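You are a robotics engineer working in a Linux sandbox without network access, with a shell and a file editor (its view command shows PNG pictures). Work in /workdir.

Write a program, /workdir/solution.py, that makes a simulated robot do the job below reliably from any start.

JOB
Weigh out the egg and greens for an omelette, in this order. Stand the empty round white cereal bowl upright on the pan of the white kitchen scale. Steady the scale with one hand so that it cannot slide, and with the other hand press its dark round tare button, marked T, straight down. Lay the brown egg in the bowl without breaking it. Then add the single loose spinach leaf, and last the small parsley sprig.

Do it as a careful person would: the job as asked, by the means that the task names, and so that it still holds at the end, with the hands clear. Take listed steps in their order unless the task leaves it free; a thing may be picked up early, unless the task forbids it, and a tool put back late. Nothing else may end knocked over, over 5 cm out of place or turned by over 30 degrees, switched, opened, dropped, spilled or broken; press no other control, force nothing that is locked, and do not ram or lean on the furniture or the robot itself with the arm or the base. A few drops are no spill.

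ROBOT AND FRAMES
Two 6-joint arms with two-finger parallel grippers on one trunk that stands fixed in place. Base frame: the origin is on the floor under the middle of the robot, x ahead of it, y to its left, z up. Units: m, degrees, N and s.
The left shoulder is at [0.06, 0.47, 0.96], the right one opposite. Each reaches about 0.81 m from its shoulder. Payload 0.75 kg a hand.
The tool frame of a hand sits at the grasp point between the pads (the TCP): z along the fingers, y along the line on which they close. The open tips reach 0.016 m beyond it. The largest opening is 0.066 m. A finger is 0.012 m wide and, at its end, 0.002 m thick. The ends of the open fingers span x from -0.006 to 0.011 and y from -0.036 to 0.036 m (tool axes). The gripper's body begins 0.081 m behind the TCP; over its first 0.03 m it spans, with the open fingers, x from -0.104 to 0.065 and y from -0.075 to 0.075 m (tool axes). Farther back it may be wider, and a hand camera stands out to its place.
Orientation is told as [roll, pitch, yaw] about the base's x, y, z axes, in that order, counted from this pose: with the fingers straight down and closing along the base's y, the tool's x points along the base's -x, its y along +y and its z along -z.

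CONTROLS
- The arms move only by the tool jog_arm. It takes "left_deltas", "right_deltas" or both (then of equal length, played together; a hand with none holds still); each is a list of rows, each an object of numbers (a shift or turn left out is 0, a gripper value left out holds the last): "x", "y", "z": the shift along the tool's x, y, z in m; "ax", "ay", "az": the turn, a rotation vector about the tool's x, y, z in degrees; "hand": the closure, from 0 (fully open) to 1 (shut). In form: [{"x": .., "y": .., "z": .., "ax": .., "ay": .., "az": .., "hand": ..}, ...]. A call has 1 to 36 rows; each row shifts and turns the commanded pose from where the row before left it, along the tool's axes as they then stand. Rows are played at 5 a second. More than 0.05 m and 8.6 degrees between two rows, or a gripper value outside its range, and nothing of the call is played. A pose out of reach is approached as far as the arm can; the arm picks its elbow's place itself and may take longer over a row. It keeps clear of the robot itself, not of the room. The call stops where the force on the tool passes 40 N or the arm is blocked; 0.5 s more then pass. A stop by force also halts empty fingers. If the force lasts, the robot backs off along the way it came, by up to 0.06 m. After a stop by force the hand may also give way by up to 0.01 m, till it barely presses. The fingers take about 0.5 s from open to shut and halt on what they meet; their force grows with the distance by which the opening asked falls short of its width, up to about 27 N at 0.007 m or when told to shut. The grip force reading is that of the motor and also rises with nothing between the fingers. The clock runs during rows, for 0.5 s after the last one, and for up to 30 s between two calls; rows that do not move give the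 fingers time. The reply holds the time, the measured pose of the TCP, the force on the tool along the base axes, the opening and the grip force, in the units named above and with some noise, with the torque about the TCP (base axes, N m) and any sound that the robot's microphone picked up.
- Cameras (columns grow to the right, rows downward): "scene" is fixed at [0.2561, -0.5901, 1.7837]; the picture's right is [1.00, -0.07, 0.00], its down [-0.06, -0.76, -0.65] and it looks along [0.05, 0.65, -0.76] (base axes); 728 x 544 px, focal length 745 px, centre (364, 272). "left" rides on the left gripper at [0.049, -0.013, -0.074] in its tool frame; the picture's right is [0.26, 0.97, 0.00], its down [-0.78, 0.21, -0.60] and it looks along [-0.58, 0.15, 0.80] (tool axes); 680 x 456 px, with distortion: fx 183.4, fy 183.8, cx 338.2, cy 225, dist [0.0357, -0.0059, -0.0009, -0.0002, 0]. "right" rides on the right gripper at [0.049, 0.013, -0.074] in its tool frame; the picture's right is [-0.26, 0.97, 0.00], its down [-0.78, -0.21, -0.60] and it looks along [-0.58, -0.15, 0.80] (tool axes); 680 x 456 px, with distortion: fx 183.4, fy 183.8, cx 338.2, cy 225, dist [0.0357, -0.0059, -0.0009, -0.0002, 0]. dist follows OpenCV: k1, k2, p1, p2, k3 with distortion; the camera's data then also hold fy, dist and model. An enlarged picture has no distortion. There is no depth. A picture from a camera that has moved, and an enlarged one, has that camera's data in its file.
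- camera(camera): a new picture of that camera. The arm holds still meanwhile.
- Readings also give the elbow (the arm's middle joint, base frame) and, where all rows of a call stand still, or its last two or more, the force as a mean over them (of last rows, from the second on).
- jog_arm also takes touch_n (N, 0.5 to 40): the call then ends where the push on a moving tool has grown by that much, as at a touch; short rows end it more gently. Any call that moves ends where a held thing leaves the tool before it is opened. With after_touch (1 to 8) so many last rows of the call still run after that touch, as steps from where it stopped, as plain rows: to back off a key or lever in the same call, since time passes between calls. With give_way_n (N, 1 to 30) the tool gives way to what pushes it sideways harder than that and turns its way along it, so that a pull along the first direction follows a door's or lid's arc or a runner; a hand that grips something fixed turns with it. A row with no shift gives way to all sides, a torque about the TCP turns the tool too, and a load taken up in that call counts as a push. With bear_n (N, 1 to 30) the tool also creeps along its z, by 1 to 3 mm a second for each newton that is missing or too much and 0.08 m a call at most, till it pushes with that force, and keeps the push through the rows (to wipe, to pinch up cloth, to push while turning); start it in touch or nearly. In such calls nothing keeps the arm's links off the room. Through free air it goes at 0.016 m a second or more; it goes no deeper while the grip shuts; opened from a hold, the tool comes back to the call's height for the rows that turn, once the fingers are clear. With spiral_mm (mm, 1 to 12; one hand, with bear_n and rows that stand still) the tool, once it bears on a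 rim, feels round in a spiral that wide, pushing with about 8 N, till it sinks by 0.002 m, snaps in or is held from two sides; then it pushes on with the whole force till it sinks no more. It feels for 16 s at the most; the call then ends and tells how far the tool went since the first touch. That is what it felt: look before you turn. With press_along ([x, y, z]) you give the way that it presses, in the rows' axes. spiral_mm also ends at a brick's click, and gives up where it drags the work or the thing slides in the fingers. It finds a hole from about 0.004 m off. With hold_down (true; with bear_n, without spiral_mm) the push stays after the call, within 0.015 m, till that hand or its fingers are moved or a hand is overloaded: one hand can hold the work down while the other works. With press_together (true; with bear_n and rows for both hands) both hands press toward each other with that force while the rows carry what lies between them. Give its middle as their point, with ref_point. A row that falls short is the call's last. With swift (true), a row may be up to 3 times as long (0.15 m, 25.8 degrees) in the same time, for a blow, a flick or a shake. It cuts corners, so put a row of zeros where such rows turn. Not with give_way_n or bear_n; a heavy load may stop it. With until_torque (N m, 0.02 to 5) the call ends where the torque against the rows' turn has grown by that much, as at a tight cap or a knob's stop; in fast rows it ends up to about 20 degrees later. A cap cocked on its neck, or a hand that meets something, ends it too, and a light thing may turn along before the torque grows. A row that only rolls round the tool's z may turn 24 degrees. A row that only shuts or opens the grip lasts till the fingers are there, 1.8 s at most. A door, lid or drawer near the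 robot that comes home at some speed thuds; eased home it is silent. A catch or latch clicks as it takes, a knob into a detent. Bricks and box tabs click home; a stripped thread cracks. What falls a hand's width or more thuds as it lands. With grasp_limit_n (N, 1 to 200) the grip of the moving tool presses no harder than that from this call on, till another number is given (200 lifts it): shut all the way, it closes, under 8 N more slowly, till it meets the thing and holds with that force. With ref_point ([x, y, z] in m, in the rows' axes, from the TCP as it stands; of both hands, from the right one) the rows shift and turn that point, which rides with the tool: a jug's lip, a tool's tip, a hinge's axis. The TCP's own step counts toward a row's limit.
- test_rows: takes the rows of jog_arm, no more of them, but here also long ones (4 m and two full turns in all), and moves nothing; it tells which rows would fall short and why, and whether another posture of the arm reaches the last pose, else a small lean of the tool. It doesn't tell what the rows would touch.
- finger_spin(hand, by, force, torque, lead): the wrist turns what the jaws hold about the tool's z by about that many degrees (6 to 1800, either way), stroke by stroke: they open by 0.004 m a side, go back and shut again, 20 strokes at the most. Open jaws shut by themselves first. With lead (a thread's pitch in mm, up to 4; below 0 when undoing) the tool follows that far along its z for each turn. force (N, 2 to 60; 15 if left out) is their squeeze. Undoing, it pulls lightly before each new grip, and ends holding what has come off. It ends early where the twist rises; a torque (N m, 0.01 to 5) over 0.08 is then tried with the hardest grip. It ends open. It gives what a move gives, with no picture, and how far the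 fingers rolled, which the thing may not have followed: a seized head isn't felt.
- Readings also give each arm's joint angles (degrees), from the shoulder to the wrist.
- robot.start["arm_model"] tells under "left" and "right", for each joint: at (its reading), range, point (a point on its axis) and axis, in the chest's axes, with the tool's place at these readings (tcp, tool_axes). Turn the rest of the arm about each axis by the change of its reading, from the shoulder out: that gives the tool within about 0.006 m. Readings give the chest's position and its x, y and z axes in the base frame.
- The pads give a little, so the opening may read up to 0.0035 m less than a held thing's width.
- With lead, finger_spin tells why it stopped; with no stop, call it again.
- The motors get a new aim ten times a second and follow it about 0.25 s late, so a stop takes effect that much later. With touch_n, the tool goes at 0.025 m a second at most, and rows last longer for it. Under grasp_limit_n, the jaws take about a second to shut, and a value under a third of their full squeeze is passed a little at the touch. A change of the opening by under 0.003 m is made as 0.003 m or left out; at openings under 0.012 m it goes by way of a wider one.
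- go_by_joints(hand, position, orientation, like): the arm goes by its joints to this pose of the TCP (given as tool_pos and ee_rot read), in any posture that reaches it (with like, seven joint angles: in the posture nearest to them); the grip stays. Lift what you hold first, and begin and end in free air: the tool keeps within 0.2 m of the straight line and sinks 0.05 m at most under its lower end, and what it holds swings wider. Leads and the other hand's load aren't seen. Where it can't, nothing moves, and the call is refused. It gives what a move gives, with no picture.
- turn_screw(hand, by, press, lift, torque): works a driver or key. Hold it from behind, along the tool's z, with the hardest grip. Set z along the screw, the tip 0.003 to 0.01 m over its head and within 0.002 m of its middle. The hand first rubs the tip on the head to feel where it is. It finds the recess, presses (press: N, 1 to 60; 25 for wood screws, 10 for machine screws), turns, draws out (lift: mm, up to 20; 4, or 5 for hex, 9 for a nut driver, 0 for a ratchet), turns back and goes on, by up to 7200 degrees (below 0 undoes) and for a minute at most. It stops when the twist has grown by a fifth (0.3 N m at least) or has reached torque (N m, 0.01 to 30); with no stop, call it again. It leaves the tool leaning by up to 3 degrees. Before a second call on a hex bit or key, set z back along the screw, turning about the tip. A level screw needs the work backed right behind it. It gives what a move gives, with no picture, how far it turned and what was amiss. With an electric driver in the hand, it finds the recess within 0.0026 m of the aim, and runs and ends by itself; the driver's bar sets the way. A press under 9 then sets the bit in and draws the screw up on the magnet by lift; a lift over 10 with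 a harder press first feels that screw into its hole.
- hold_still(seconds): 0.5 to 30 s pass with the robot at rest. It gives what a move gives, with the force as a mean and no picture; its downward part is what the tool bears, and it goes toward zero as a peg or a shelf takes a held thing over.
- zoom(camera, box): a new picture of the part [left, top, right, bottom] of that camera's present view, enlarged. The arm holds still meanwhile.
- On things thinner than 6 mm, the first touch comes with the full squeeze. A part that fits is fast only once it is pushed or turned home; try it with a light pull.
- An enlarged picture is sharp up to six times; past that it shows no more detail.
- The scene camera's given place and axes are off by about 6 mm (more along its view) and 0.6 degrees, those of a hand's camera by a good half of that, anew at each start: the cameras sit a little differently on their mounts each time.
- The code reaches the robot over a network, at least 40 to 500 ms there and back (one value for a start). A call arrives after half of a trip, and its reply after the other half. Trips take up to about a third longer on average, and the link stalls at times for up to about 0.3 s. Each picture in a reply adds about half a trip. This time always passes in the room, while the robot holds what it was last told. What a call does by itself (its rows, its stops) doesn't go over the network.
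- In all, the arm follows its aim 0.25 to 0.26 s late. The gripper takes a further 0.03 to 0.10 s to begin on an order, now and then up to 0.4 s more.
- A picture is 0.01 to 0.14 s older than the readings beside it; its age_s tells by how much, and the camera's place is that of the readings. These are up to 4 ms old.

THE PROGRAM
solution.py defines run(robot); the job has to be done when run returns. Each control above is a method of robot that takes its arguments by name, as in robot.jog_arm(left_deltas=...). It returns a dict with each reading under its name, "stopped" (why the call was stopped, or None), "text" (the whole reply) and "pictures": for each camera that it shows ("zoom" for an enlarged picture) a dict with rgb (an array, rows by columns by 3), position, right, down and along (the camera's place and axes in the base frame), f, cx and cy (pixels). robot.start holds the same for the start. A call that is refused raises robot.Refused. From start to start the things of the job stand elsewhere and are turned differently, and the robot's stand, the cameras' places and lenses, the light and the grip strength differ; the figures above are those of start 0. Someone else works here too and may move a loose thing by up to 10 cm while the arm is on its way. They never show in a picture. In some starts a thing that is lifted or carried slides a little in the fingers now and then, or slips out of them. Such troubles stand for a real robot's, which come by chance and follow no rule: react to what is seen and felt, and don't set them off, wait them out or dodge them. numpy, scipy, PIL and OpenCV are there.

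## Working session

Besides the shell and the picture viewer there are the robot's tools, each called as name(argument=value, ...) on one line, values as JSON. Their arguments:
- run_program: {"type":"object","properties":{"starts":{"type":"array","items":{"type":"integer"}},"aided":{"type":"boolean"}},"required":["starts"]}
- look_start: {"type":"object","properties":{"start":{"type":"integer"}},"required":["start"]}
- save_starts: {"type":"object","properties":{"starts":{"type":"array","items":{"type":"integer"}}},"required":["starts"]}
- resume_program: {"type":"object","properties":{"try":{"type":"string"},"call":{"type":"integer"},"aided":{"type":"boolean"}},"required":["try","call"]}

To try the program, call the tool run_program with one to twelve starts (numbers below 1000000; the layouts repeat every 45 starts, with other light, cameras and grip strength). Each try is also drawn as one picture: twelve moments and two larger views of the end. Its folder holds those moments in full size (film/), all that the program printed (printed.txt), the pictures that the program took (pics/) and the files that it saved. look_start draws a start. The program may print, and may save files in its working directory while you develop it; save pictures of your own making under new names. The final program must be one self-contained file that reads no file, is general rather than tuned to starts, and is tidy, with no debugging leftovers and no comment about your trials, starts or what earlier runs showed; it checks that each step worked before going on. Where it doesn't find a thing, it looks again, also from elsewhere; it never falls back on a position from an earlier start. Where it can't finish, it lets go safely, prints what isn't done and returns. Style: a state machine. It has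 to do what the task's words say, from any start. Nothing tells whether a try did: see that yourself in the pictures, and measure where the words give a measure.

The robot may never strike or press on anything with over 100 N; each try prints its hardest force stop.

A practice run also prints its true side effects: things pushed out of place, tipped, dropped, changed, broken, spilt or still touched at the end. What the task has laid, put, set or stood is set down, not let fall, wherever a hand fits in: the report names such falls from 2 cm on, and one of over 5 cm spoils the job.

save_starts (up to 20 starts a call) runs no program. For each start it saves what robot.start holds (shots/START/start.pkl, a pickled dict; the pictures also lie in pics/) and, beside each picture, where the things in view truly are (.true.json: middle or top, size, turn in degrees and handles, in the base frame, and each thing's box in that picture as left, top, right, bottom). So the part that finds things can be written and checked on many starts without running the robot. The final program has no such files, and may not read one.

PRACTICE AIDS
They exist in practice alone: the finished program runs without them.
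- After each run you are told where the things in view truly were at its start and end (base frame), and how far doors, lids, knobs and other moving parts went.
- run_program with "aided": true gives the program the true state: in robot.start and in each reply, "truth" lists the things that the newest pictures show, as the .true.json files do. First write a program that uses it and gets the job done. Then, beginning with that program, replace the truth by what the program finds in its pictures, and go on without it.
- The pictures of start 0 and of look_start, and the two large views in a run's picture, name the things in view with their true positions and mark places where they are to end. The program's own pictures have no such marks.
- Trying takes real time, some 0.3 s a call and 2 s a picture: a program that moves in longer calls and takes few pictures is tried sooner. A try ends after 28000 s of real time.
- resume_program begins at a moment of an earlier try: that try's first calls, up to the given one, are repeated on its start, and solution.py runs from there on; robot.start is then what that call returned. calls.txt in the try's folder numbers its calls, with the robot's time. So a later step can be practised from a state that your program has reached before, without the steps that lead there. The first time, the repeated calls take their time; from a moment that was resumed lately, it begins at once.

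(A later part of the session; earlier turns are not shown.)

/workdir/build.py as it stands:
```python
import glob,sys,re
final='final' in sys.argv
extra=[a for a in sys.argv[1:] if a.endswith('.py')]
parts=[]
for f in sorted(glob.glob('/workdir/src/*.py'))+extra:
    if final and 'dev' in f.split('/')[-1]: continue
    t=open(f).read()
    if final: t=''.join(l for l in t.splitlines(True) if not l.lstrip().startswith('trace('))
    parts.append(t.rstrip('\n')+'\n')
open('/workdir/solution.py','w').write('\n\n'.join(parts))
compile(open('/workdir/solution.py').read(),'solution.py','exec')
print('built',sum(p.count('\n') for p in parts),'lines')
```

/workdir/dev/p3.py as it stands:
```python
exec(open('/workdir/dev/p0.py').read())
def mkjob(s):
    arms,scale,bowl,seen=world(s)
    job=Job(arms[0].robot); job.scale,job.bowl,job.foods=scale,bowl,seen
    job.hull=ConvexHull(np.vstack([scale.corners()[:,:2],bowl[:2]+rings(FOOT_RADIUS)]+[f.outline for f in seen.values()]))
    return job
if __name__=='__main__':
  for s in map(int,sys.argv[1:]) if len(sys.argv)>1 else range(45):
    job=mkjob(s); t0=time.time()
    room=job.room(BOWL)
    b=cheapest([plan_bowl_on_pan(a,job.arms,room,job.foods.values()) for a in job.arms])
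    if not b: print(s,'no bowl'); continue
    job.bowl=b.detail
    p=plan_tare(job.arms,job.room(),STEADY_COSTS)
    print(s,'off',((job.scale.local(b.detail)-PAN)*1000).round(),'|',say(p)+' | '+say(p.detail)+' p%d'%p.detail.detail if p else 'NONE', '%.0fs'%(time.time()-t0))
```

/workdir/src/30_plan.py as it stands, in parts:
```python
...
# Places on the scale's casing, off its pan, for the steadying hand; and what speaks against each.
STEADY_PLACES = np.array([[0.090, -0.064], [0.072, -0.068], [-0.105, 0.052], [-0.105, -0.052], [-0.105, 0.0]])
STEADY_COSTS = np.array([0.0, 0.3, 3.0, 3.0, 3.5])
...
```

View /tmp/x.png

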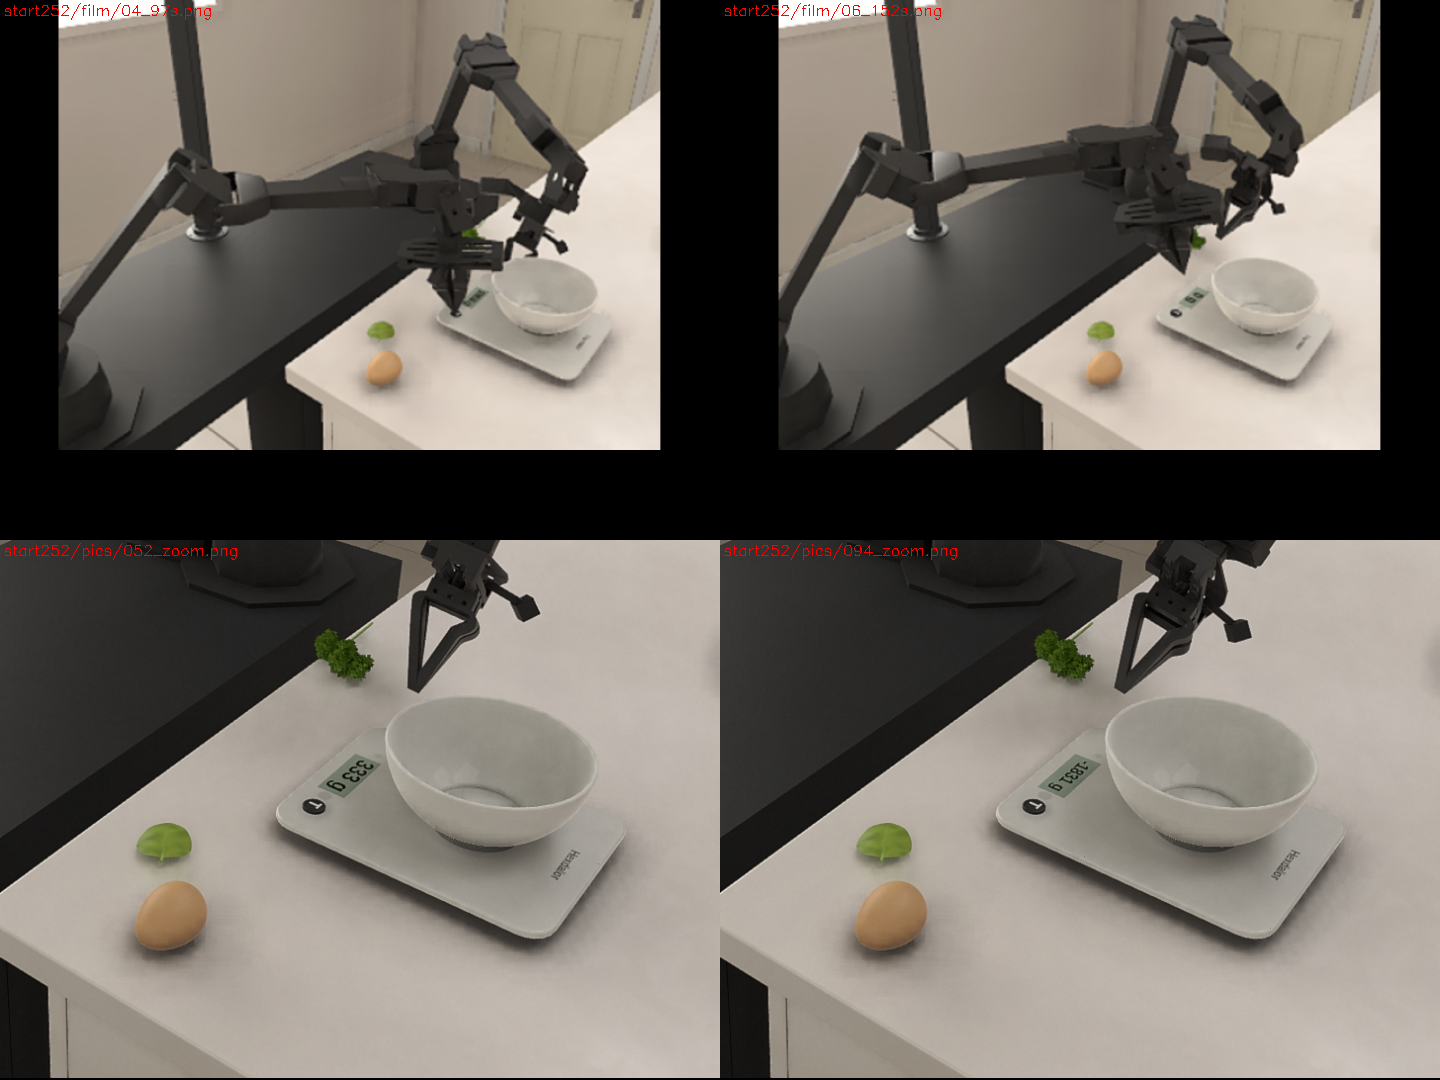

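```bash
cd /workdir && sed -i 's/\[0.072, -0.068\]/[0.081, -0.069]/' src/30_plan.py && python3 dev/p3.py > /tmp/p3_c.txt 2>&1; diff <(sed 's/ [0-9]*s$//' /tmp/p3_after.txt) <(sed 's/ [0-9]*s$//' /tmp/p3_c.txt) | grep '^[<>]' | sort -k2,2n -s | cut -c1-70
```

```text
< 0 off [-0.  0.] | L 5.3 16° .581 | R 2.9 56° .563 p1
> 0 off [-0.  0.] | L 5.4 16° .581 | R 3.1 56° .569 p1
< 1 off [-5. 21.] | R 3.7 16° .573 | L 2.3 40° .509 p1
> 1 off [-5. 21.] | R 4.1 16° .573 | L 2.7 48° .495 p1
< 2 off [ 5. 10.] | R 2.3  8° .511 | L 1.6 32° .494 p1
> 2 off [ 5. 10.] | R 2.8  8° .511 | L 2.1 40° .476 p1
< 4 off [9. 6.] | R 2.4 12° .503 | L 1.6 32° .478 p1
> 4 off [9. 6.] | R 2.4 12° .503 | L 1.6 32° .471 p1
< 5 off [0. 0.] | R 2.9  4° .481 | L 2.7 48° .522 p1
> 5 off [0. 0.] | R 2.9  4° .481 | L 2.7 48° .515 p1
< 6 off [-0. -0.] | L 4.2 16° .564 | R 3.0 56° .562 p1
> 6 off [-0. -0.] | L 4.3 16° .564 | R 3.1 56° .569 p1
< 8 off [-0.  0.] | R 2.9  4° .490 | L 2.7 48° .523 p1
> 8 off [-0.  0.] | R 3.0  4° .490 | L 2.8 48° .516 p1
< 9 off [ 6. 10.] | R 2.9 12° .492 | L 2.2 40° .549 p1
> 9 off [ 6. 10.] | R 3.4 12° .492 | L 2.7 48° .543 p1
< 10 off [-0.  0.] | R 2.9  4° .490 | L 2.7 48° .523 p1
> 10 off [-0.  0.] | R 3.0  4° .490 | L 2.8 48° .516 p1
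< 11 off [ -5. -10.] | L10.0 40° .569 | R 2.7 40° .532 p1
> 11 off [ -5. -10.] | L 9.2 40° .569 | R 1.9 40° .539 p1
< 14 off [10.  5.] | R 2.4 12° .515 | L 1.6 32° .486 p1
> 14 off [10.  5.] | R 2.4 12° .515 | L 1.6 32° .478 p1
< 15 off [ 3. 11.] | R 2.7  8° .515 | L 2.2 40° .568 p1
> 15 off [ 3. 11.] | R 2.6  8° .515 | L 2.1 40° .560 p1
< 17 off [ 2. 11.] | R 2.5  8° .527 | L 2.1 40° .347 p1
> 17 off [ 2. 11.] | R 2.6  8° .527 | L 2.2 40° .341 p1
< 19 off [-0.  0.] | R 3.1  4° .456 | L 2.9 48° .563 p1
> 19 off [-0.  0.] | R 4.8  4° .456 | L 4.6 56° .547 p1
< 21 off [11. -0.] | R 3.0 12° .497 | L 2.3 48° .412 p1
> 21 off [11. -0.] | R 2.6 12° .497 | L 1.9 40° .421 p1
< 22 off [7. 9.] | R 2.6 12° .497 | L 1.9 40° .481 p1
> 22 off [7. 9.] | R 2.6 12° .497 | L 1.9 40° .475 p1
< 24 off [  5. -10.] | R 2.7  4° .565 | L 2.4 48° .370 p1
> 24 off [  5. -10.] | R 2.8  4° .565 | L 2.5 48° .437 p0
< 28 off [-0.  0.] | R 2.9  4° .490 | L 2.7 48° .523 p1
> 28 off [-0.  0.] | R 3.0  4° .490 | L 2.8 48° .516 p1
< 29 off [ 7. -9.] | R 3.0  8° .560 | L 2.7 48° .564 p1
> 29 off [ 7. -9.] | R 2.8  8° .560 | L 2.5 48° .564 p1
< 30 off [ 0. -0.] | L 9.7 40° .574 | R 2.8 48° .570 p1
> 30 off [ 0. -0.] | L10.3 40° .574 | R 3.5 48° .578 p1
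< 33 off [-9.  6.] | L 9.1 36° .573 | R 3.3 56° .568 p1
> 33 off [-9.  6.] | L 9.5 36° .573 | R 3.6 56° .575 p1
< 34 off [-9.  7.] | L 7.3 24° .583 | R 3.2 56° .566 p1
> 34 off [-9.  7.] | L 7.6 24° .583 | R 3.5 56° .573 p1
< 35 off [0. 0.] | L 2.8 12° .571 | R 2.0 40° .445 p1
> 35 off [0. 0.] | L 3.2 12° .571 | R 2.4 48° .422 p1
< 36 off [ 7. 21.] | R 4.3 16° .505 | L 3.1 56° .563 p1
> 36 off [ 7. 21.] | R 4.2 16° .505 | L 3.0 56° .554 p1
< 37 off [-0.  0.] | R 2.9  4° .506 | L 2.7 48° .515 p1
> 37 off [-0.  0.] | R 2.9  4° .506 | L 2.7 48° .508 p1
< 43 off [ 6. 10.] | R 2.9 12° .492 | L 2.2 40° .549 p1
> 43 off [ 6. 10.] | R 3.9 12° .492 | L 3.2 48° .531 p1
< 44 off [-10.  -4.] | L 7.2 28° .571 | R 3.8 48° .572 p0
> 44 off [-10.  -4.] | L 6.5 28° .571 | R 3.0 48° .562 p1
```

```bash
cd /workdir && sed -i 's/\[0.081, -0.069\]/[0.077, -0.068]/' src/30_plan.py && python3 dev/p3.py > /tmp/p3_c.txt 2>&1; diff <(sed 's/ [0-9]*s$//' /tmp/p3_after.txt | awk -F'|' '{split($3,a," "); split($1,b," "); print b[1], a[length(a)-2], a[length(a)]}') <(sed 's/ [0-9]*s$//' /tmp/p3_c.txt | awk -F'|' '{split($3,a," "); split($1,b," "); print b[1], a[length(a)-2], a[length(a)]}') | grep '^[<>]' | tr '\n' ';'; python3 build.py final && python3 dev/lint.py; md5sum solution.py; sed -n 1,330p src/10_vision.py
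```

```text
< 1 40° p1;< 2 32° p1;> 1 48° p1;> 2 40° p1;< 9 40° p1;> 9 48° p1;< 21 48° p1;> 21 40° p1;< 24 48° p1;> 24 48° p0;< 35 40° p1;> 35 48° p1;< 43 40° p1;< 44 48° p0;> 43 48° p1;> 44 48° p1;built 2052 lines
c817f3ace868d689651dd705b993896f  solution.py
# ---------------------------------------------------------------- pictures

def blur(image, sigma):
    return cv2.GaussianBlur(image, (0, 0), sigma)


def disc(radius):
    size = 2 * max(1, int(round(radius))) + 1
    return cv2.getStructuringElement(cv2.MORPH_ELLIPSE, (size, size))


def morph(mask, operation, radius):
    return cv2.morphologyEx(mask.astype(np.uint8), operation, disc(radius)) > 0


def sample(image, pixels, outside=0.0):
    return ndimage.map_coordinates(image, [pixels[..., 1], pixels[..., 0]], order=1, cval=outside)


class View:
    """A picture together with its camera."""

    def __init__(self, picture):
        self.rgb = picture["rgb"]
        self.position = np.array(picture["position"], float)
        u, _, vt = np.linalg.svd([picture["right"], picture["down"], picture["along"]])
        self.axes = u @ vt
        self.focal = np.array([picture["f"], picture.get("fy", picture["f"])], float)
        self.middle = np.array([picture["cx"], picture["cy"]], float)
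        self.distortion = np.array(picture.get("dist", np.zeros(5)), float)
        self.size = np.array(self.rgb.shape[1::-1])

    def project(self, points):
        local = (np.asarray(points) - self.position) @ self.axes.T
        depth = np.maximum(local[..., 2], 1e-4)
        x, y = local[..., 0] / depth, local[..., 1] / depth
        k1, k2, p1, p2, k3 = self.distortion
        r2 = np.minimum(x * x + y * y, 6.0)
        gain = 1 + r2 * (k1 + r2 * (k2 + r2 * k3))
        bent = [x * gain + 2 * p1 * x * y + p2 * (r2 + 2 * x * x),
                y * gain + p1 * (r2 + 2 * y * y) + 2 * p2 * x * y]
        return np.stack(bent, -1) * self.focal + self.middle

    def shows(self, points, margin=0):
        pixels = self.project(points)
        return np.all((pixels >= margin) & (pixels <= self.size - 1 - margin), -1)

    def box(self, points):
        """The part of the picture that holds the points, or None if that is next to nothing."""
        pixels = np.clip(self.project(points), 0, self.size)
        low, high = pixels.min(0), pixels.max(0)
        return [float(v) for v in (*low, *high)] if np.all(high - low > 24) else None

    def slide(self, point, z):
        """Where the line of sight through the point reaches height z."""
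        ray = point - self.position
        return self.position + ray * (z - self.position[2]) / ray[2]


class Plan:
    """A view redrawn from above on the level plane at height z, with the counter's white as 1."""

    def __init__(self, view, area, z, step=0.001):
        self.view, self.z, self.step = view, z, step
        self.origin = np.array(area[0], float)
        xs, ys = (np.arange(area[0][i], area[1][i], step) for i in (0, 1))
        self.xy = np.stack(np.meshgrid(xs, ys), -1)
        pixels = view.project(at(self.xy, z))
        self.seen = np.all((pixels >= 1) & (pixels <= view.size - 2), -1)
        pixels = np.clip(pixels, -1, view.size).astype(np.float32)
        rgb = view.rgb.astype(np.float32)
        middle = at(np.mean(area, 0), z)
        pixels_per_step = view.focal[0] * step / norm(middle - view.position)
        if pixels_per_step > 1.3:
            rgb = blur(rgb, 0.4 * pixels_per_step)
        rgb = cv2.remap(rgb, pixels[..., 0], pixels[..., 1], cv2.INTER_LINEAR,
                        borderMode=cv2.BORDER_REPLICATE)
        self.rgb = rgb / self._white(rgb)
        red, green, blue = np.moveaxis(blur(self.rgb, 0.0006 / step), -1, 0)
        self.light = self.rgb.mean(-1)
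        self.value = np.maximum(red, green)
        self.colour = (self.value - blue) / (self.value + 0.08) * self.seen
        self.greenness = (green - red) / (self.value + 0.08)
        self.hidden = ~self.seen | self._robot()

    def _white(self, rgb):
        pixels = rgb[::3, ::3][self.seen[::3, ::3]]
        pixels = pixels[(pixels.min(1) > 0.7 * pixels.max(1)) & (pixels.max(1) > 90)]
        if len(pixels) < 30:
            return np.full(3, 200.0, np.float32)
        light = pixels.mean(1)
        low, high = np.percentile(light, [55, 90])
        return pixels[(light >= low) & (light <= high)].mean(0)

    def _robot(self):
        dark = (self.value < 0.45) & (self.colour < 0.15) & self.seen
        labels, count = ndimage.label(dark)
        large = np.bincount(labels.ravel(), minlength=count + 1) * self.step ** 2 > 0.0007
        large[labels[morph(~self.seen, cv2.MORPH_DILATE, 1)]] = True
        large[0] = False
        return morph(large[labels], cv2.MORPH_DILATE, 0.002 / self.step)

    def pick(self, image, xy, outside=0.0):
        return sample(image.astype(np.float32), (np.asarray(xy) - self.origin) / self.step, outside)


def around(xy, reach):
    return np.array([xy[:2] - reach, xy[:2] + reach])


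# ---------------------------------------------------------------- finding the food

@dataclass
class Sighting:
    xy: np.ndarray
    angle: float        # direction of its longer side
    length: float
    width: float
    whole: bool         # nothing hides a part of it
    outline: np.ndarray  # points that it covers, stalk included
    balls: np.ndarray    # middles and radii of balls that fill it
    floor: float         # height of what it lies on

    def moved(self, xy, angle, floor):
        """The same thing turned by the angle and laid elsewhere."""
        spin = rot_z(angle)[:2, :2].T
        balls = np.c_[(self.balls[:, :2] - self.xy) @ spin + xy, self.balls[:, 2:] + [floor - self.floor, 0.0]]
        return replace(self, xy=xy, angle=self.angle + angle, outline=(self.outline - self.xy) @ spin + xy,
                       balls=balls, floor=floor)


def fill_with_balls(plan, mask, thickest):
    depth = ndimage.distance_transform_edt(mask)[mask] * plan.step
    points, balls = plan.xy[mask], []
    while len(points) and len(balls) < 24:
        k = np.argmax(depth)
        radius = np.clip(depth[k], 0.003, thickest)
        balls.append([*points[k], plan.z, radius])
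        left = norm(points - points[k]) > radius + 0.005
        points, depth = points[left], depth[left]
    return np.array(balls)


def food_mask(plan, food):
    coloured = plan.colour > 0.19
    if food is EGG:
        return ndimage.binary_fill_holes(coloured & (plan.greenness < -0.03) & (plan.greenness > -0.36))
    green = (plan.colour > 0.24) & (plan.greenness > -0.01) & (plan.value > 0.1)
    core = morph(green, cv2.MORPH_ERODE, 0.002 / plan.step).astype(np.float32)
    # In light and in shade, spinach is a yellower green than parsley, whose stalk is told by its thinness.
    red_share, green_share = (blur(core * plan.rgb[..., k], 0.004 / plan.step) for k in (0, 1))
    spinach = (green_share > 0.005) & (red_share > 0.79 * green_share)
    return green & (spinach if food is SPINACH else ~(spinach & morph(green, cv2.MORPH_OPEN, 0.0035 / plan.step)))


def find_food(view, food, area, floor=COUNTER, step=0.001):
    """The best match for the food within the area, taken to lie at height floor, or None."""
    plan = Plan(view, area, floor + food.middle, step)
    mask = food_mask(plan, food)
    solid = morph(morph(mask, cv2.MORPH_CLOSE, 0.0015 / step), cv2.MORPH_OPEN, 0.004 / step)
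    groups, count = ndimage.label(morph(solid, cv2.MORPH_DILATE, (0.006 if food is PARSLEY else 0.001) / step))
    best, least = None, np.inf
    for label in range(1, count + 1):
        blob = solid & (groups == label)
        body = plan.xy[blob]
        xy = body.mean(0)
        # Seen at a slant, the thing's height stretches its outline along the line of sight.
        slant = (xy - view.position[:2]) / (view.position[2] - plan.z)
        stretch = food.half_height ** 2 / 4 * np.outer(slant, slant)
        spread = np.cov(body.T)
        variances, directions = np.linalg.eigh(spread - stretch)
        width, length = 4 * np.sqrt(np.maximum(variances, 1e-6))
        expected = food.area * np.sqrt(1 + np.pi * food.half_height ** 2 / food.area * (slant @ slant))
        share = len(body) * step ** 2 / expected
        if not 0.25 < share < 1.9 or length > (0.115 if food is PARSLEY else 0.085):
            continue
        near = morph(blob, cv2.MORPH_DILATE, 0.003 / step)
        rim = morph(blob, cv2.MORPH_DILATE, 0.012 / step) & ~morph(blob, cv2.MORPH_DILATE, 0.005 / step)
        edge = np.ones_like(blob)
        edge[1:-1, 1:-1] = plan.hidden[1:-1, 1:-1]
        cut = np.count_nonzero(near & edge) * step ** 2 > 2e-5
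        misfit = abs(np.log(share)) + 3 * np.mean(mask[rim]) + 0.2 * cut
        if misfit < min(least, 1.7):
            parts, _ = ndimage.label(morph(mask, cv2.MORPH_DILATE, 0.002 / step))
            outline = blob | mask & np.isin(parts, parts[blob & mask])
            best, least = Sighting(xy, bearing(directions[:, 1]), length, width, share > 0.6 and not cut,
                                   plan.xy[outline], fill_with_balls(plan, outline, food.half_height), floor), misfit
    return best


# ---------------------------------------------------------------- finding the bowl

def rim_strength(plan, centres, radii):
    """How much the circles with these centres and radii look like the bright rim."""
    spokes = heading(np.linspace(0, 2 * np.pi, 120, endpoint=False))
    light = blur(np.log(plan.light + 0.05), 0.0007 / plan.step)
    covered = morph(plan.hidden | (plan.colour > 0.2), cv2.MORPH_DILATE, 0.003 / plan.step)
    circles = centres[:, None] + radii[:, None, None] * spokes
    inner, top, outer = (plan.pick(light, circles + offset * spokes) for offset in (-0.004, 0.0, 0.004))
    seen = plan.pick(covered, circles, 1.0) < 0.5
    ridge = 0.6 * np.tanh((top - inner) / 0.035) + 0.4 * np.tanh((top - outer) / 0.035)
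    return (ridge * seen).sum(1) / np.maximum(seen.sum(1), 70)


def find_bowl(view, area, floor=COUNTER):
    """The middle of the upright bowl within the area and the strength of the match, or None."""
    z, step = floor + BOWL_HEIGHT, 0.0015
    plan = Plan(view, [area[0] - 0.085, area[1] + 0.085], z, step)
    light = np.log(plan.light + 0.05)
    fine = blur(light, 0.8) - blur(light, 3.0)
    slope = cv2.Sobel(fine, cv2.CV_32F, 1, 0) + 1j * cv2.Sobel(fine, cv2.CV_32F, 0, 1)
    size = np.abs(slope) + 1e-6
    weight = size / (size + 0.04) * ~morph(plan.hidden | (plan.colour > 0.2), cv2.MORPH_DILATE, 2)
    offsets = np.arange(-54, 55) * step
    spoke = offsets[None, :] + 1j * offsets[:, None] + 1e-9
    inner, outer = (np.exp(-0.5 * ((np.abs(spoke) - r) / 0.0013) ** 2)
                    for r in (RIM_RADIUS - 0.002, RIM_RADIUS + 0.002))
    votes = 0.0
    for power, ring in ((1, inner - 0.5 * outer), (2, 0.5 * (inner + outer))):
        field, kernel = weight * (slope / size) ** power, ring * (spoke / np.abs(spoke)) ** power
        for part in (np.real, np.imag):
            votes = votes + cv2.filter2D(part(field).astype(np.float32), -1, part(kernel).astype(np.float32),
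                                         borderType=cv2.BORDER_CONSTANT)
    votes[np.any((plan.xy < area[0]) | (plan.xy > area[1]), -1)] = 0
    peaks = (votes == ndimage.maximum_filter(votes, 15)) & (votes > 0.6 * votes.max()) & (votes > 0)
    # From close by, a small error in the camera's height changes the rim's apparent size.
    shifts = np.arange(-0.004, 0.0041, 0.0008)
    fits = np.array(list(product(shifts, shifts, RIM_RADIUS + np.arange(-0.0045, 0.005, 0.0015))))
    best = None
    for xy in plan.xy[peaks][np.argsort(-votes[peaks])[:3]]:
        strengths = rim_strength(Plan(view, around(xy, 0.095), z, 0.0007), xy + fits[:, :2], fits[:, 2])
        if best is None or strengths.max() > best[1]:
            best = xy + fits[np.argmax(strengths), :2], strengths.max()
    return best


def behind_bowl(eye, points, bowl):
    """Which of the points the bowl may hide from the eye."""
    rays = points - eye
    return np.any([norm((eye + rays * (bowl[2] + height - eye[2]) / rays[:, 2:] - bowl)[:, :2]) < radius
                   for height, radius in ((BOWL_HEIGHT, 0.083), (0.03, 0.072))], 0)


# ---------------------------------------------------------------- finding the scale

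@dataclass
class Scale:
    xy: np.ndarray
    angle: float

    def place(self, uv):
        return self.xy + np.asarray(uv) @ rot_z(self.angle)[:2, :2].T

    def local(self, xy):
        return (np.asarray(xy)[..., :2] - self.xy) @ rot_z(self.angle)[:2, :2]

    def corners(self, margin=0.0):
        return at(self.place((SCALE_HALF + margin) * [[1, 1], [1, -1], [-1, -1], [-1, 1]]), SCALE_TOP)


def box_edges(middle, half, corner, spacing):
    """Points along a rectangle's straight sides, and the outward directions there."""
    points, normals = [], []
    for axis in (0, 1):
        reach = half[1 - axis] - corner
        for side in (-1, 1):
            normal = side * np.eye(2)[axis]
            for along in np.linspace(-reach, reach, int(2 * reach / spacing) + 1):
                points.append(middle + normal * half + along * np.eye(2)[1 - axis])
                normals.append(normal)
    return np.array(points), np.array(normals)


def scale_edges():
    """The scale's edges about the middle of its face: points, outward directions and kinds."""
    spokes = heading(np.linspace(0, 2 * np.pi, 20, endpoint=False))
    parts = {"outline": box_edges(np.zeros(2), SCALE_HALF, 0.022, 0.006),
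             "display": box_edges(DISPLAY, DISPLAY_HALF, 0.003, 0.0035),
             "button": (BUTTON + BUTTON_RADIUS * spokes, spokes)}
    kinds = np.concatenate([[kind] * len(points) for kind, (points, _) in parts.items()])
    points, normals = (at(np.vstack([part[i] for part in parts.values()]), 0.0) for i in (0, 1))
    return points, normals, kinds


class ScaleFit:
    """Fits the scale's edges to a view. A pose is the middle of its face and a rotation vector."""

    POINTS, NORMALS, KINDS = scale_edges()

    def __init__(self, view, angle, bowl=None):
        self.view, self.base, self.bowl = view, rot_z(angle), bowl
        rgb = np.log(view.rgb.astype(np.float32) + 8)
        self.light = blur(rgb.mean(-1), 0.9)
        self.green = blur(rgb[..., 1] - rgb[..., 0], 1.2)
        white = np.percentile(self.light, 90)
        dark = morph(self.light < white - 0.8, cv2.MORPH_OPEN, 2)
        labels, _ = ndimage.label(dark)
        border = np.concatenate([labels[0], labels[-1], labels[:, 0], labels[:, -1]])
        coloured = blur(rgb[..., :2].max(-1) - rgb[..., 2], 1.2) > 0.4
        self.covered = morph(np.isin(labels, border[border > 0]) | coloured, cv2.MORPH_DILATE, 4).astype(np.float32)

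    def edges(self, pose):
        axes = turn(pose[3:]) @ self.base
        points, normals = self.POINTS @ axes.T + pose[:3], self.NORMALS @ axes.T
        facing = np.sum((self.view.position - points) * normals, -1) > 0
        rise = np.where(self.KINDS == "button", np.where(facing, 0.0, BUTTON_TOP - SCALE_TOP),
                        np.where((self.KINDS == "outline") & facing, -SCALE_SLAB, 0.0))
        return points + rise[:, None] * axes[:, 2], normals

    def search(self, pose, reach):
        """For each edge point its pixel and direction, how far off the likeliest edge is and its strength."""
        points, normals = self.edges(pose)
        pixels = self.view.project(points)
        along = self.view.project(points + 0.001 * np.cross(UP, normals)) - pixels
        across = along[:, ::-1] * [1, -1] / (norm(along)[:, None] + 1e-9)
        across *= np.sign(np.sum((self.view.project(points + 0.001 * normals) - pixels) * across, -1))[:, None]
        offsets = np.arange(-reach - 1, reach + 1.1, 0.5)
        line = pixels[:, None] + offsets[None, :, None] * across[:, None]
        light, green = (v[:, 4:] - v[:, :-4] for v in (sample(self.light, line), sample(self.green, line)))
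        kinds = self.KINDS[:, None]
        strength = np.where(kinds == "outline", -0.6 * light - 2 * green,
                            np.where(kinds == "display", 0.3 * np.clip(light, -0.3, 0.1) - 2 * green, 0.4 * light))
        offsets = offsets[2:-2]
        best = np.argmax(strength * np.exp(-0.3 * (offsets / reach) ** 2), 1)
        clear = sample(self.covered, line, 1.0).max(1) < 0.5
        if self.bowl is not None:
            clear &= ~behind_bowl(self.view.position, points, self.bowl)
        return pixels, across, offsets[best], strength[np.arange(len(best)), best] * clear

    def score(self, pose, reach=0.001):
```

run_program(starts=[260,261,262,263,264,265,266,267,268,269,270,271])

```text
start 260: the program ran to its end; ended at 300 s after 157 calls; force stops 0; side effects: none; picture: runs/061_start260/film.png
truly, at the start (base frame, m): cereal bowl middle [0.43, 0.2, 0.934], turned -90.0 degrees; kitchen scale pan top [0.341, -0.028, 0.918], turned 94.0 degrees; kitchen scale middle [0.359, -0.027, 0.909], turned 94.0 degrees; kitchen scale tare button middle [0.44, 0.035, 0.919], slid to -0.0 (shut 0.0, open 0.002); egg middle [0.504, -0.264, 0.919], turned 80.0 degrees; spinach leaf middle [0.381, -0.199, 0.904], turned 54.0 degrees; parsley sprig middle [0.282, 0.182, 0.921], turned 121.0 degrees; top right island drawer middle [0.477, 0.02, 0.779], slid to 0.0 (shut 0.0, open 0.475)
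truly, at the end (base frame, m): cereal bowl middle [0.349, -0.028, 0.952], turned -112.0 degrees; kitchen scale pan top [0.341, -0.028, 0.918], turned 95.0 degrees; kitchen scale middle [0.359, -0.027, 0.909], turned 95.0 degrees; kitchen scale tare button middle [0.44, 0.035, 0.919], slid to -0.0 (shut 0.0, open 0.002); egg middle [0.359, -0.013, 0.945], turned 143.0 degrees; spinach leaf middle [0.359, -0.045, 0.946], turned -7.0 degrees; parsley sprig middle [0.339, -0.029, 0.96], turned 56.0 degrees; china garlic spoon middle [0.585, 0.645, 0.916], turned -59.0 degrees; square dinner plate middle [0.659, 0.453, 0.914], turned -83.0 degrees; china salt spoon middle [0.635, 0.669, 0.916], turned -57.0 degrees
truly, parts that move: kitchen scale tare button slides from 0 (shut) to 2 (open) mm: -0 at the start, -0 to 2 on the way, -0 at the end; top right island drawer slides from 0 (shut) to 475 (open) mm: 0 at the start, 0 to 0 on the way, 0 at the end; dial turns from 0 (shut) to 355 (open) degrees: 0 at the start, 0 to 0 on the way, 0 at the end; second right island drawer slides from 0 (shut) to 475 (open) mm: 0 at the start, 0 to 0 on the way, 0 at the end; third right island drawer slides from 0 (shut) to 475 (open) mm: 0 at the start, 0 to 0 on the way, 0 at the end
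All done.

start 261: the program ran to its end; ended at 353 s after 212 calls; force stops 0; side effects: none; picture: runs/061_start261/film.png
truly, at the start (base frame, m): cereal bowl middle [0.49, 0.176, 0.934], turned 103.0 degrees; kitchen scale pan top [0.606, -0.13, 0.918], turned -102.0 degrees; kitchen scale middle [0.588, -0.126, 0.909], turned -102.0 degrees; kitchen scale tare button middle [0.492, -0.162, 0.919], slid to -0.0 (shut 0.0, open 0.002); egg middle [0.586, -0.251, 0.919], turned -172.0 degrees; spinach leaf middle [0.456, -0.322, 0.904], turned -43.0 degrees; parsley sprig middle [0.373, -0.014, 0.921], turned 74.0 degrees
truly, at the end (base frame, m): cereal bowl middle [0.609, -0.136, 0.952], turned 43.0 degrees; kitchen scale pan top [0.606, -0.13, 0.918], turned -102.0 degrees; kitchen scale middle [0.588, -0.126, 0.909], turned -102.0 degrees; kitchen scale tare button middle [0.492, -0.162, 0.919], slid to -0.0 (shut 0.0, open 0.002); egg middle [0.621, -0.128, 0.945], turned 127.0 degrees; spinach leaf middle [0.598, -0.159, 0.947], turned 2.0 degrees; parsley sprig middle [0.614, -0.164, 0.973], turned -180.0 degrees; china garlic spoon middle [0.685, 0.545, 0.916], turned -59.0 degrees
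truly, parts that move: kitchen scale tare button slides from 0 (shut) to 2 (open) mm: -0 at the start, -0 to 2 on the way, -0 at the end; top right island drawer slides from 0 (shut) to 475 (open) mm: 0 at the start, 0 to 0 on the way, 0 at the end; dial turns from 0 (shut) to 355 (open) degrees: 0 at the start, 0 to 0 on the way, 0 at the end; second right island drawer slides from 0 (shut) to 475 (open) mm: 0 at the start, 0 to 0 on the way, 0 at the end; third right island drawer slides from 0 (shut) to 475 (open) mm: 0 at the start, 0 to 0 on the way, 0 at the end
All done.

start 262: the program ran to its end; ended at 282 s after 175 calls; force stops 1, the hardest at 40 N; side effects: none; picture: runs/061_start262/film.png
truly, at the start (base frame, m): cereal bowl middle [0.419, 0.251, 0.934], turned 94.0 degrees; kitchen scale pan top [0.476, -0.044, 0.918], turned -90.0 degrees; kitchen scale middle [0.458, -0.044, 0.909], turned -90.0 degrees; kitchen scale tare button middle [0.372, -0.099, 0.919], slid to -0.0 (shut 0.0, open 0.002); egg middle [0.47, -0.216, 0.919], turned -116.0 degrees; spinach leaf middle [0.257, -0.156, 0.904], turned 132.0 degrees; parsley sprig middle [0.27, 0.266, 0.921], turned 72.0 degrees
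truly, at the end (base frame, m): cereal bowl middle [0.487, -0.051, 0.952], turned 77.0 degrees; kitchen scale pan top [0.476, -0.044, 0.918], turned -90.0 degrees; kitchen scale middle [0.458, -0.044, 0.909], turned -90.0 degrees; kitchen scale tare button middle [0.372, -0.099, 0.919], slid to -0.0 (shut 0.0, open 0.002); egg middle [0.5, -0.041, 0.945], turned -52.0 degrees; spinach leaf middle [0.468, -0.043, 0.943], turned 75.0 degrees; parsley sprig middle [0.466, -0.065, 0.971], turned 121.0 degrees; china garlic spoon middle [0.585, 0.645, 0.916], turned -59.0 degrees; square dinner plate middle [0.659, 0.453, 0.914], turned -83.0 degrees; china salt spoon middle [0.635, 0.669, 0.916], turned -57.0 degrees
truly, parts that move: kitchen scale tare button slides from 0 (shut) to 2 (open) mm: -0 at the start, -0 to 2 on the way, -0 at the end; top right island drawer slides from 0 (shut) to 475 (open) mm: 0 at the start, 0 to 0 on the way, 0 at the end; second right island drawer slides from 0 (shut) to 475 (open) mm: 0 at the start, 0 to 0 on the way, 0 at the end; dial turns from 0 (shut) to 355 (open) degrees: 0 at the start, 0 to 0 on the way, 0 at the end
While adding the parsley sprig: the left arm was stopped in row 3 (left hand): the force on the tool passed its limit at 40 N (the readings are from after the stop).
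All done.

start 263: the program ran to its end; ended at 284 s after 161 calls; force stops 0; side effects: none; picture: runs/061_start263/film.png
truly, at the start (base frame, m): cereal bowl middle [0.474, 0.174, 0.934], turned 176.0 degrees; kitchen scale pan top [0.383, -0.102, 0.918], turned 180.0 degrees; kitchen scale middle [0.383, -0.084, 0.909], turned 180.0 degrees; kitchen scale tare button middle [0.328, 0.002, 0.919], slid to -0.0 (shut 0.0, open 0.002); egg middle [0.496, -0.306, 0.919], turned 132.0 degrees; spinach leaf middle [0.368, -0.314, 0.904], turned -82.0 degrees; parsley sprig middle [0.337, 0.107, 0.921], turned -74.0 degrees
truly, at the end (base frame, m): cereal bowl middle [0.386, -0.108, 0.952], turned 149.0 degrees; kitchen scale pan top [0.383, -0.102, 0.918], turned -180.0 degrees; kitchen scale middle [0.383, -0.084, 0.909], turned -180.0 degrees; kitchen scale tare button middle [0.328, 0.002, 0.919], slid to -0.0 (shut 0.0, open 0.002); egg middle [0.398, -0.098, 0.945], turned 135.0 degrees; spinach leaf middle [0.401, -0.129, 0.945], turned -147.0 degrees; parsley sprig middle [0.368, -0.097, 0.967], turned 70.0 degrees; china garlic spoon middle [0.635, 0.595, 0.916], turned -59.0 degrees
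truly, parts that move: kitchen scale tare button slides from 0 (shut) to 2 (open) mm: -0 at the start, -0 to 2 on the way, -0 at the end; top right island drawer slides from 0 (shut) to 475 (open) mm: 0 at the start, 0 to 0 on the way, 0 at the end; second right island drawer slides from 0 (shut) to 475 (open) mm: 0 at the start, 0 to 0 on the way, 0 at the end
All done.

start 264: the program ran to its end; ended at 374 s after 238 calls; force stops 3, the hardest at 40 N; side effects: none; picture: runs/061_start264/film.png
truly, at the start (base frame, m): cereal bowl middle [0.48, 0.25, 0.934], turned -90.0 degrees; kitchen scale pan top [0.548, -0.031, 0.918], turned -91.0 degrees; kitchen scale middle [0.53, -0.031, 0.909], turned -91.0 degrees; kitchen scale tare button middle [0.443, -0.084, 0.919], slid to -0.0 (shut 0.0, open 0.002); egg middle [0.463, -0.16, 0.919], turned -74.0 degrees; spinach leaf middle [0.346, -0.103, 0.904], turned 42.0 degrees; parsley sprig middle [0.332, 0.259, 0.921], turned 83.0 degrees
truly, at the end (base frame, m): cereal bowl middle [0.54, -0.041, 0.952], turned -129.0 degrees; kitchen scale pan top [0.548, -0.031, 0.918], turned -91.0 degrees; kitchen scale middle [0.53, -0.031, 0.909], turned -91.0 degrees; kitchen scale tare button middle [0.443, -0.084, 0.919], slid to -0.0 (shut 0.0, open 0.002); egg middle [0.547, -0.032, 0.945], turned -75.0 degrees; spinach leaf middle [0.539, -0.061, 0.943], turned 5.0 degrees; parsley sprig middle [0.522, -0.053, 0.97], turned 90.0 degrees
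truly, parts that move: kitchen scale tare button slides from 0 (shut) to 2 (open) mm: -0 at the start, -0 to 2 on the way, -0 at the end; top right island drawer slides from 0 (shut) to 475 (open) mm: 0 at the start, 0 to 0 on the way, 0 at the end; second right island drawer slides from 0 (shut) to 475 (open) mm: 0 at the start, 0 to 0 on the way, 0 at the end; dial turns from 0 (shut) to 355 (open) degrees: 0 at the start, 0 to 0 on the way, 0 at the end; third right island drawer slides from 0 (shut) to 475 (open) mm: 0 at the start, 0 to 0 on the way, 0 at the end
While laying the egg in the bowl: the right arm was stopped in row 3 (right hand): the force on the tool passed its limit at 40 N (the readings are from after the stop).
While adding the spinach leaf: the right arm was stopped in row 5 (right hand): the held thing left the tool.
While adding the parsley sprig: the left arm was stopped in row 3 (left hand): the force on the tool passed its limit at 40 N (the readings are from after the stop).
While adding the parsley sprig: the left arm was stopped in row 3 (left hand): the force on the tool passed its limit at 40 N (the readings are from after the stop).
All done.

start 265: the program ran to its end; ended at 273 s after 171 calls; force stops 0; side effects: none; picture: runs/061_start265/film.png
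truly, at the start (base frame, m): cereal bowl middle [0.43, 0.2, 0.934], turned -90.0 degrees; kitchen scale pan top [0.457, -0.043, 0.918], turned 177.0 degrees; kitchen scale middle [0.458, -0.025, 0.909], turned 177.0 degrees; kitchen scale tare button middle [0.407, 0.064, 0.919], slid to -0.0 (shut 0.0, open 0.002); egg middle [0.439, -0.176, 0.919], turned -174.0 degrees; spinach leaf middle [0.312, -0.194, 0.904], turned -143.0 degrees; parsley sprig middle [0.269, 0.106, 0.921], turned 66.0 degrees; top right island drawer middle [0.477, 0.02, 0.779], slid to 0.0 (shut 0.0, open 0.475)
truly, at the end (base frame, m): cereal bowl middle [0.464, -0.043, 0.952], turned -104.0 degrees; kitchen scale pan top [0.457, -0.043, 0.918], turned 177.0 degrees; kitchen scale middle [0.458, -0.025, 0.909], turned 177.0 degrees; kitchen scale tare button middle [0.407, 0.064, 0.919], slid to -0.0 (shut 0.0, open 0.002); egg middle [0.476, -0.03, 0.945], turned 136.0 degrees; spinach leaf middle [0.466, -0.065, 0.945], turned -167.0 degrees; parsley sprig middle [0.483, -0.047, 0.981], turned 150.0 degrees; china garlic spoon middle [0.585, 0.645, 0.916], turned -59.0 degrees; square dinner plate middle [0.659, 0.453, 0.914], turned -83.0 degrees; china salt spoon middle [0.635, 0.669, 0.916], turned -57.0 degrees
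truly, parts that move: kitchen scale tare button slides from 0 (shut) to 2 (open) mm: -0 at the start, -0 to 2 on the way, -0 at the end; top right island drawer slides from 0 (shut) to 475 (open) mm: 0 at the start, 0 to 0 on the way, 0 at the end; dial turns from 0 (shut) to 355 (open) degrees: 0 at the start, 0 to 0 on the way, 0 at the end; second right island drawer slides from 0 (shut) to 475 (open) mm: 0 at the start, 0 to 0 on the way, 0 at the end
All done.

start 266: the program ran to its end; ended at 320 s after 171 calls; force stops 0; side effects: none; picture: runs/061_start266/film.png
truly, at the start (base frame, m): cereal bowl middle [0.32, 0.293, 0.934], turned -174.0 degrees; kitchen scale pan top [0.466, 0.016, 0.918], turned 78.0 degrees; kitchen scale middle [0.484, 0.012, 0.909], turned 78.0 degrees; kitchen scale tare button middle [0.58, 0.048, 0.919], slid to -0.0 (shut 0.0, open 0.002); egg middle [0.526, -0.206, 0.919], turned 168.0 degrees; spinach leaf middle [0.271, -0.178, 0.904], turned 117.0 degrees; parsley sprig middle [0.273, 0.038, 0.921], turned -77.0 degrees; top right island drawer middle [0.477, 0.02, 0.779], slid to 0.0 (shut 0.0, open 0.475)
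truly, at the end (base frame, m): cereal bowl middle [0.456, 0.009, 0.952], turned -179.0 degrees; kitchen scale pan top [0.466, 0.016, 0.918], turned 78.0 degrees; kitchen scale middle [0.484, 0.012, 0.909], turned 78.0 degrees; kitchen scale tare button middle [0.58, 0.048, 0.919], slid to -0.0 (shut 0.0, open 0.002); egg middle [0.467, 0.024, 0.945], turned 138.0 degrees; spinach leaf middle [0.46, -0.009, 0.944], turned 21.0 degrees; parsley sprig middle [0.453, -0.006, 0.974], turned 82.0 degrees; china garlic spoon middle [0.585, 0.645, 0.916], turned -59.0 degrees; square dinner plate middle [0.659, 0.452, 0.914], turned -83.0 degrees; china salt spoon middle [0.636, 0.669, 0.916], turned -57.0 degrees
truly, parts that move: kitchen scale tare button slides from 0 (shut) to 2 (open) mm: -0 at the start, -0 to 2 on the way, -0 at the end; top right island drawer slides from 0 (shut) to 475 (open) mm: 0 at the start, 0 to 0 on the way, 0 at the end; dial turns from 0 (shut) to 355 (open) degrees: 0 at the start, 0 to 0 on the way, 0 at the end; second right island drawer slides from 0 (shut) to 475 (open) mm: 0 at the start, 0 to 0 on the way, 0 at the end
While standing the bowl on the scale: it is no longer where it was.
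All done.

start 267: the program ran to its end; ended at 400 s after 226 calls; force stops 0; side effects: none; picture: runs/061_start267/film.png
truly, at the start (base frame, m): cereal bowl middle [0.43, 0.25, 0.934], turned -90.0 degrees; kitchen scale pan top [0.511, 0.067, 0.918], turned -86.0 degrees; kitchen scale middle [0.493, 0.066, 0.909], turned -86.0 degrees; kitchen scale tare button middle [0.412, 0.004, 0.919], slid to -0.0 (shut 0.0, open 0.002); egg middle [0.519, -0.212, 0.919], turned 102.0 degrees; spinach leaf middle [0.316, -0.177, 0.904], turned -75.0 degrees; parsley sprig middle [0.274, 0.235, 0.921], turned 9.0 degrees; top right island drawer middle [0.477, 0.07, 0.779], slid to 0.0 (shut 0.0, open 0.475)
truly, at the end (base frame, m): cereal bowl middle [0.515, 0.073, 0.952], turned -102.0 degrees; kitchen scale pan top [0.511, 0.067, 0.918], turned -85.0 degrees; kitchen scale middle [0.493, 0.066, 0.909], turned -85.0 degrees; kitchen scale tare button middle [0.412, 0.004, 0.919], slid to -0.0 (shut 0.0, open 0.002); egg middle [0.528, 0.059, 0.945], turned 58.0 degrees; spinach leaf middle [0.493, 0.067, 0.945], turned -66.0 degrees; parsley sprig middle [0.506, 0.057, 0.969], turned 84.0 degrees; square dinner plate middle [0.659, 0.503, 0.914], turned -83.0 degrees; china garlic spoon middle [0.585, 0.695, 0.916], turned -59.0 degrees
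truly, parts that move: kitchen scale tare button slides from 0 (shut) to 2 (open) mm: -0 at the start, -0 to 2 on the way, -0 at the end; top right island drawer slides from 0 (shut) to 475 (open) mm: 0 at the start, 0 to 0 on the way, 0 at the end; dial turns from 0 (shut) to 355 (open) degrees: 0 at the start, 0 to 0 on the way, 0 at the end; second right island drawer slides from 0 (shut) to 475 (open) mm: 0 at the start, 0 to 0 on the way, 0 at the end
All done.

start 268: the program ran to its end; ended at 315 s after 170 calls; force stops 0; side effects: none; picture: runs/061_start268/film.png
truly, at the start (base frame, m): cereal bowl middle [0.456, 0.245, 0.934], turned 178.0 degrees; kitchen scale pan top [0.518, -0.06, 0.918], turned -90.0 degrees; kitchen scale middle [0.5, -0.06, 0.909], turned -90.0 degrees; kitchen scale tare button middle [0.414, -0.115, 0.919], slid to -0.0 (shut 0.0, open 0.002); egg middle [0.56, -0.31, 0.919], turned 73.0 degrees; spinach leaf middle [0.323, -0.266, 0.904], turned -25.0 degrees; parsley sprig middle [0.396, 0.084, 0.921], turned 90.0 degrees
truly, at the end (base frame, m): cereal bowl middle [0.506, -0.058, 0.952], turned 142.0 degrees; kitchen scale pan top [0.518, -0.06, 0.918], turned -90.0 degrees; kitchen scale middle [0.5, -0.06, 0.909], turned -90.0 degrees; kitchen scale tare button middle [0.414, -0.115, 0.919], slid to -0.0 (shut 0.0, open 0.002); egg middle [0.516, -0.047, 0.945], turned 130.0 degrees; spinach leaf middle [0.506, -0.077, 0.945], turned 5.0 degrees; parsley sprig middle [0.489, -0.069, 0.97], turned 85.0 degrees; china garlic spoon middle [0.635, 0.595, 0.916], turned -59.0 degrees
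truly, parts that move: kitchen scale tare button slides from 0 (shut) to 2 (open) mm: -0 at the start, -0 to 2 on the way, -0 at the end; top right island drawer slides from 0 (shut) to 475 (open) mm: 0 at the start, 0 to 0 on the way, 0 at the end; second right island drawer slides from 0 (shut) to 475 (open) mm: 0 at the start, 0 to 0 on the way, 0 at the end; dial turns from 0 (shut) to 355 (open) degrees: 0 at the start, 0 to 0 on the way, 0 at the end
While standing the bowl on the scale: it is no longer where it was.
All done.

start 269: the program ran to its end; ended at 294 s after 159 calls; force stops 0; side effects: none; picture: runs/061_start269/film.png
truly, at the start (base frame, m): cereal bowl middle [0.48, 0.25, 0.934], turned -90.0 degrees; kitchen scale pan top [0.478, 0.003, 0.918], turned 101.0 degrees; kitchen scale middle [0.496, 0.007, 0.909], turned 101.0 degrees; kitchen scale tare button middle [0.57, 0.077, 0.919], slid to -0.0 (shut 0.0, open 0.002); egg middle [0.503, -0.2, 0.919], turned 45.0 degrees; spinach leaf middle [0.317, -0.133, 0.904], turned 113.0 degrees; parsley sprig middle [0.329, 0.22, 0.921], turned -44.0 degrees
truly, at the end (base frame, m): cereal bowl middle [0.469, -0.006, 0.952], turned -115.0 degrees; kitchen scale pan top [0.478, 0.003, 0.918], turned 101.0 degrees; kitchen scale middle [0.496, 0.007, 0.909], turned 101.0 degrees; kitchen scale tare button middle [0.57, 0.077, 0.919], slid to -0.0 (shut 0.0, open 0.002); egg middle [0.479, 0.01, 0.945], turned 126.0 degrees; spinach leaf middle [0.491, -0.014, 0.947], turned 9.0 degrees; parsley sprig middle [0.463, -0.011, 0.959], turned 102.0 degrees
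truly, parts that move: kitchen scale tare button slides from 0 (shut) to 2 (open) mm: -0 at the start, -0 to 2 on the way, -0 at the end; top right island drawer slides from 0 (shut) to 475 (open) mm: 0 at the start, 0 to 0 on the way, 0 at the end; dial turns from 0 (shut) to 355 (open) degrees: 0 at the start, 0 to 0 on the way, 0 at the end; second right island drawer slides from 0 (shut) to 475 (open) mm: 0 at the start, 0 to 0 on the way, 0 at the end; third right island drawer slides from 0 (shut) to 475 (open) mm: 0 at the start, 0 to 0 on the way, 0 at the end
All done.

start 270: the program ran to its end; ended at 364 s after 238 calls; force stops 0; side effects: none; picture: runs/061_start270/film.png
truly, at the start (base frame, m): cereal bowl middle [0.43, 0.3, 0.934], turned -90.0 degrees; kitchen scale pan top [0.463, 0.106, 0.918], turned 87.0 degrees; kitchen scale middle [0.481, 0.105, 0.909], turned 87.0 degrees; kitchen scale tare button middle [0.57, 0.155, 0.919], slid to -0.0 (shut 0.0, open 0.002); egg middle [0.459, -0.195, 0.919], turned 72.0 degrees; spinach leaf middle [0.332, -0.091, 0.904], turned -164.0 degrees; parsley sprig middle [0.28, 0.333, 0.921], turned 66.0 degrees; top right island drawer middle [0.477, 0.12, 0.779], slid to 0.0 (shut 0.0, open 0.475)
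truly, at the end (base frame, m): cereal bowl middle [0.467, 0.1, 0.952], turned -110.0 degrees; kitchen scale pan top [0.463, 0.106, 0.918], turned 87.0 degrees; kitchen scale middle [0.481, 0.105, 0.909], turned 87.0 degrees; kitchen scale tare button middle [0.57, 0.155, 0.919], slid to -0.0 (shut 0.0, open 0.002); egg middle [0.477, 0.089, 0.945], turned 45.0 degrees; spinach leaf middle [0.443, 0.097, 0.946], turned 76.0 degrees; parsley sprig middle [0.483, 0.098, 0.982], turned 105.0 degrees; square dinner plate middle [0.659, 0.553, 0.914], turned -83.0 degrees
truly, parts that move: kitchen scale tare button slides from 0 (shut) to 2 (open) mm: -0 at the start, -0 to 2 on the way, -0 at the end; top right island drawer slides from 0 (shut) to 475 (open) mm: 0 at the start, 0 to 0 on the way, 0 at the end; dial turns from 0 (shut) to 355 (open) degrees: 0 at the start, 0 to 0 on the way, 0 at the end; second right island drawer slides from 0 (shut) to 475 (open) mm: 0 at the start, 0 to 0 on the way, 0 at the end
All done.

start 271: the program ran to its end; ended at 244 s after 159 calls; force stops 0; side effects: none; picture: runs/061_start271/film.png
truly, at the start (base frame, m): cereal bowl middle [0.424, 0.247, 0.934], turned -85.0 degrees; kitchen scale pan top [0.491, 0.004, 0.918], turned -133.0 degrees; kitchen scale middle [0.478, 0.016, 0.909], turned -133.0 degrees; kitchen scale tare button middle [0.378, 0.034, 0.919], slid to -0.0 (shut 0.0, open 0.002); egg middle [0.442, -0.151, 0.919], turned 153.0 degrees; spinach leaf middle [0.291, -0.237, 0.904], turned -170.0 degrees; parsley sprig middle [0.28, 0.133, 0.921], turned 92.0 degrees
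truly, at the end (base frame, m): cereal bowl middle [0.487, -0.019, 0.952], turned -100.0 degrees; kitchen scale pan top [0.491, 0.004, 0.918], turned -133.0 degrees; kitchen scale middle [0.478, 0.016, 0.909], turned -133.0 degrees; kitchen scale tare button middle [0.378, 0.034, 0.919], slid to -0.0 (shut 0.0, open 0.002); egg middle [0.502, -0.007, 0.945], turned 134.0 degrees; spinach leaf middle [0.484, -0.038, 0.945], turned 172.0 degrees; parsley sprig middle [0.478, -0.028, 0.969], turned 56.0 degrees; china garlic spoon middle [0.585, 0.645, 0.916], turned -59.0 degrees; square dinner plate middle [0.659, 0.453, 0.914], turned -83.0 degrees; china salt spoon middle [0.635, 0.669, 0.916], turned -57.0 degrees
truly, parts that move: kitchen scale tare button slides from 0 (shut) to 2 (open) mm: -0 at the start, -0 to 2 on the way, -0 at the end; top right island drawer slides from 0 (shut) to 475 (open) mm: 0 at the start, 0 to 0 on the way, 0 at the end; dial turns from 0 (shut) to 355 (open) degrees: 0 at the start, 0 to 0 on the way, 0 at the end; second right island drawer slides from 0 (shut) to 475 (open) mm: 0 at the start, 0 to 0 on the way, 0 at the end
All done.
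```

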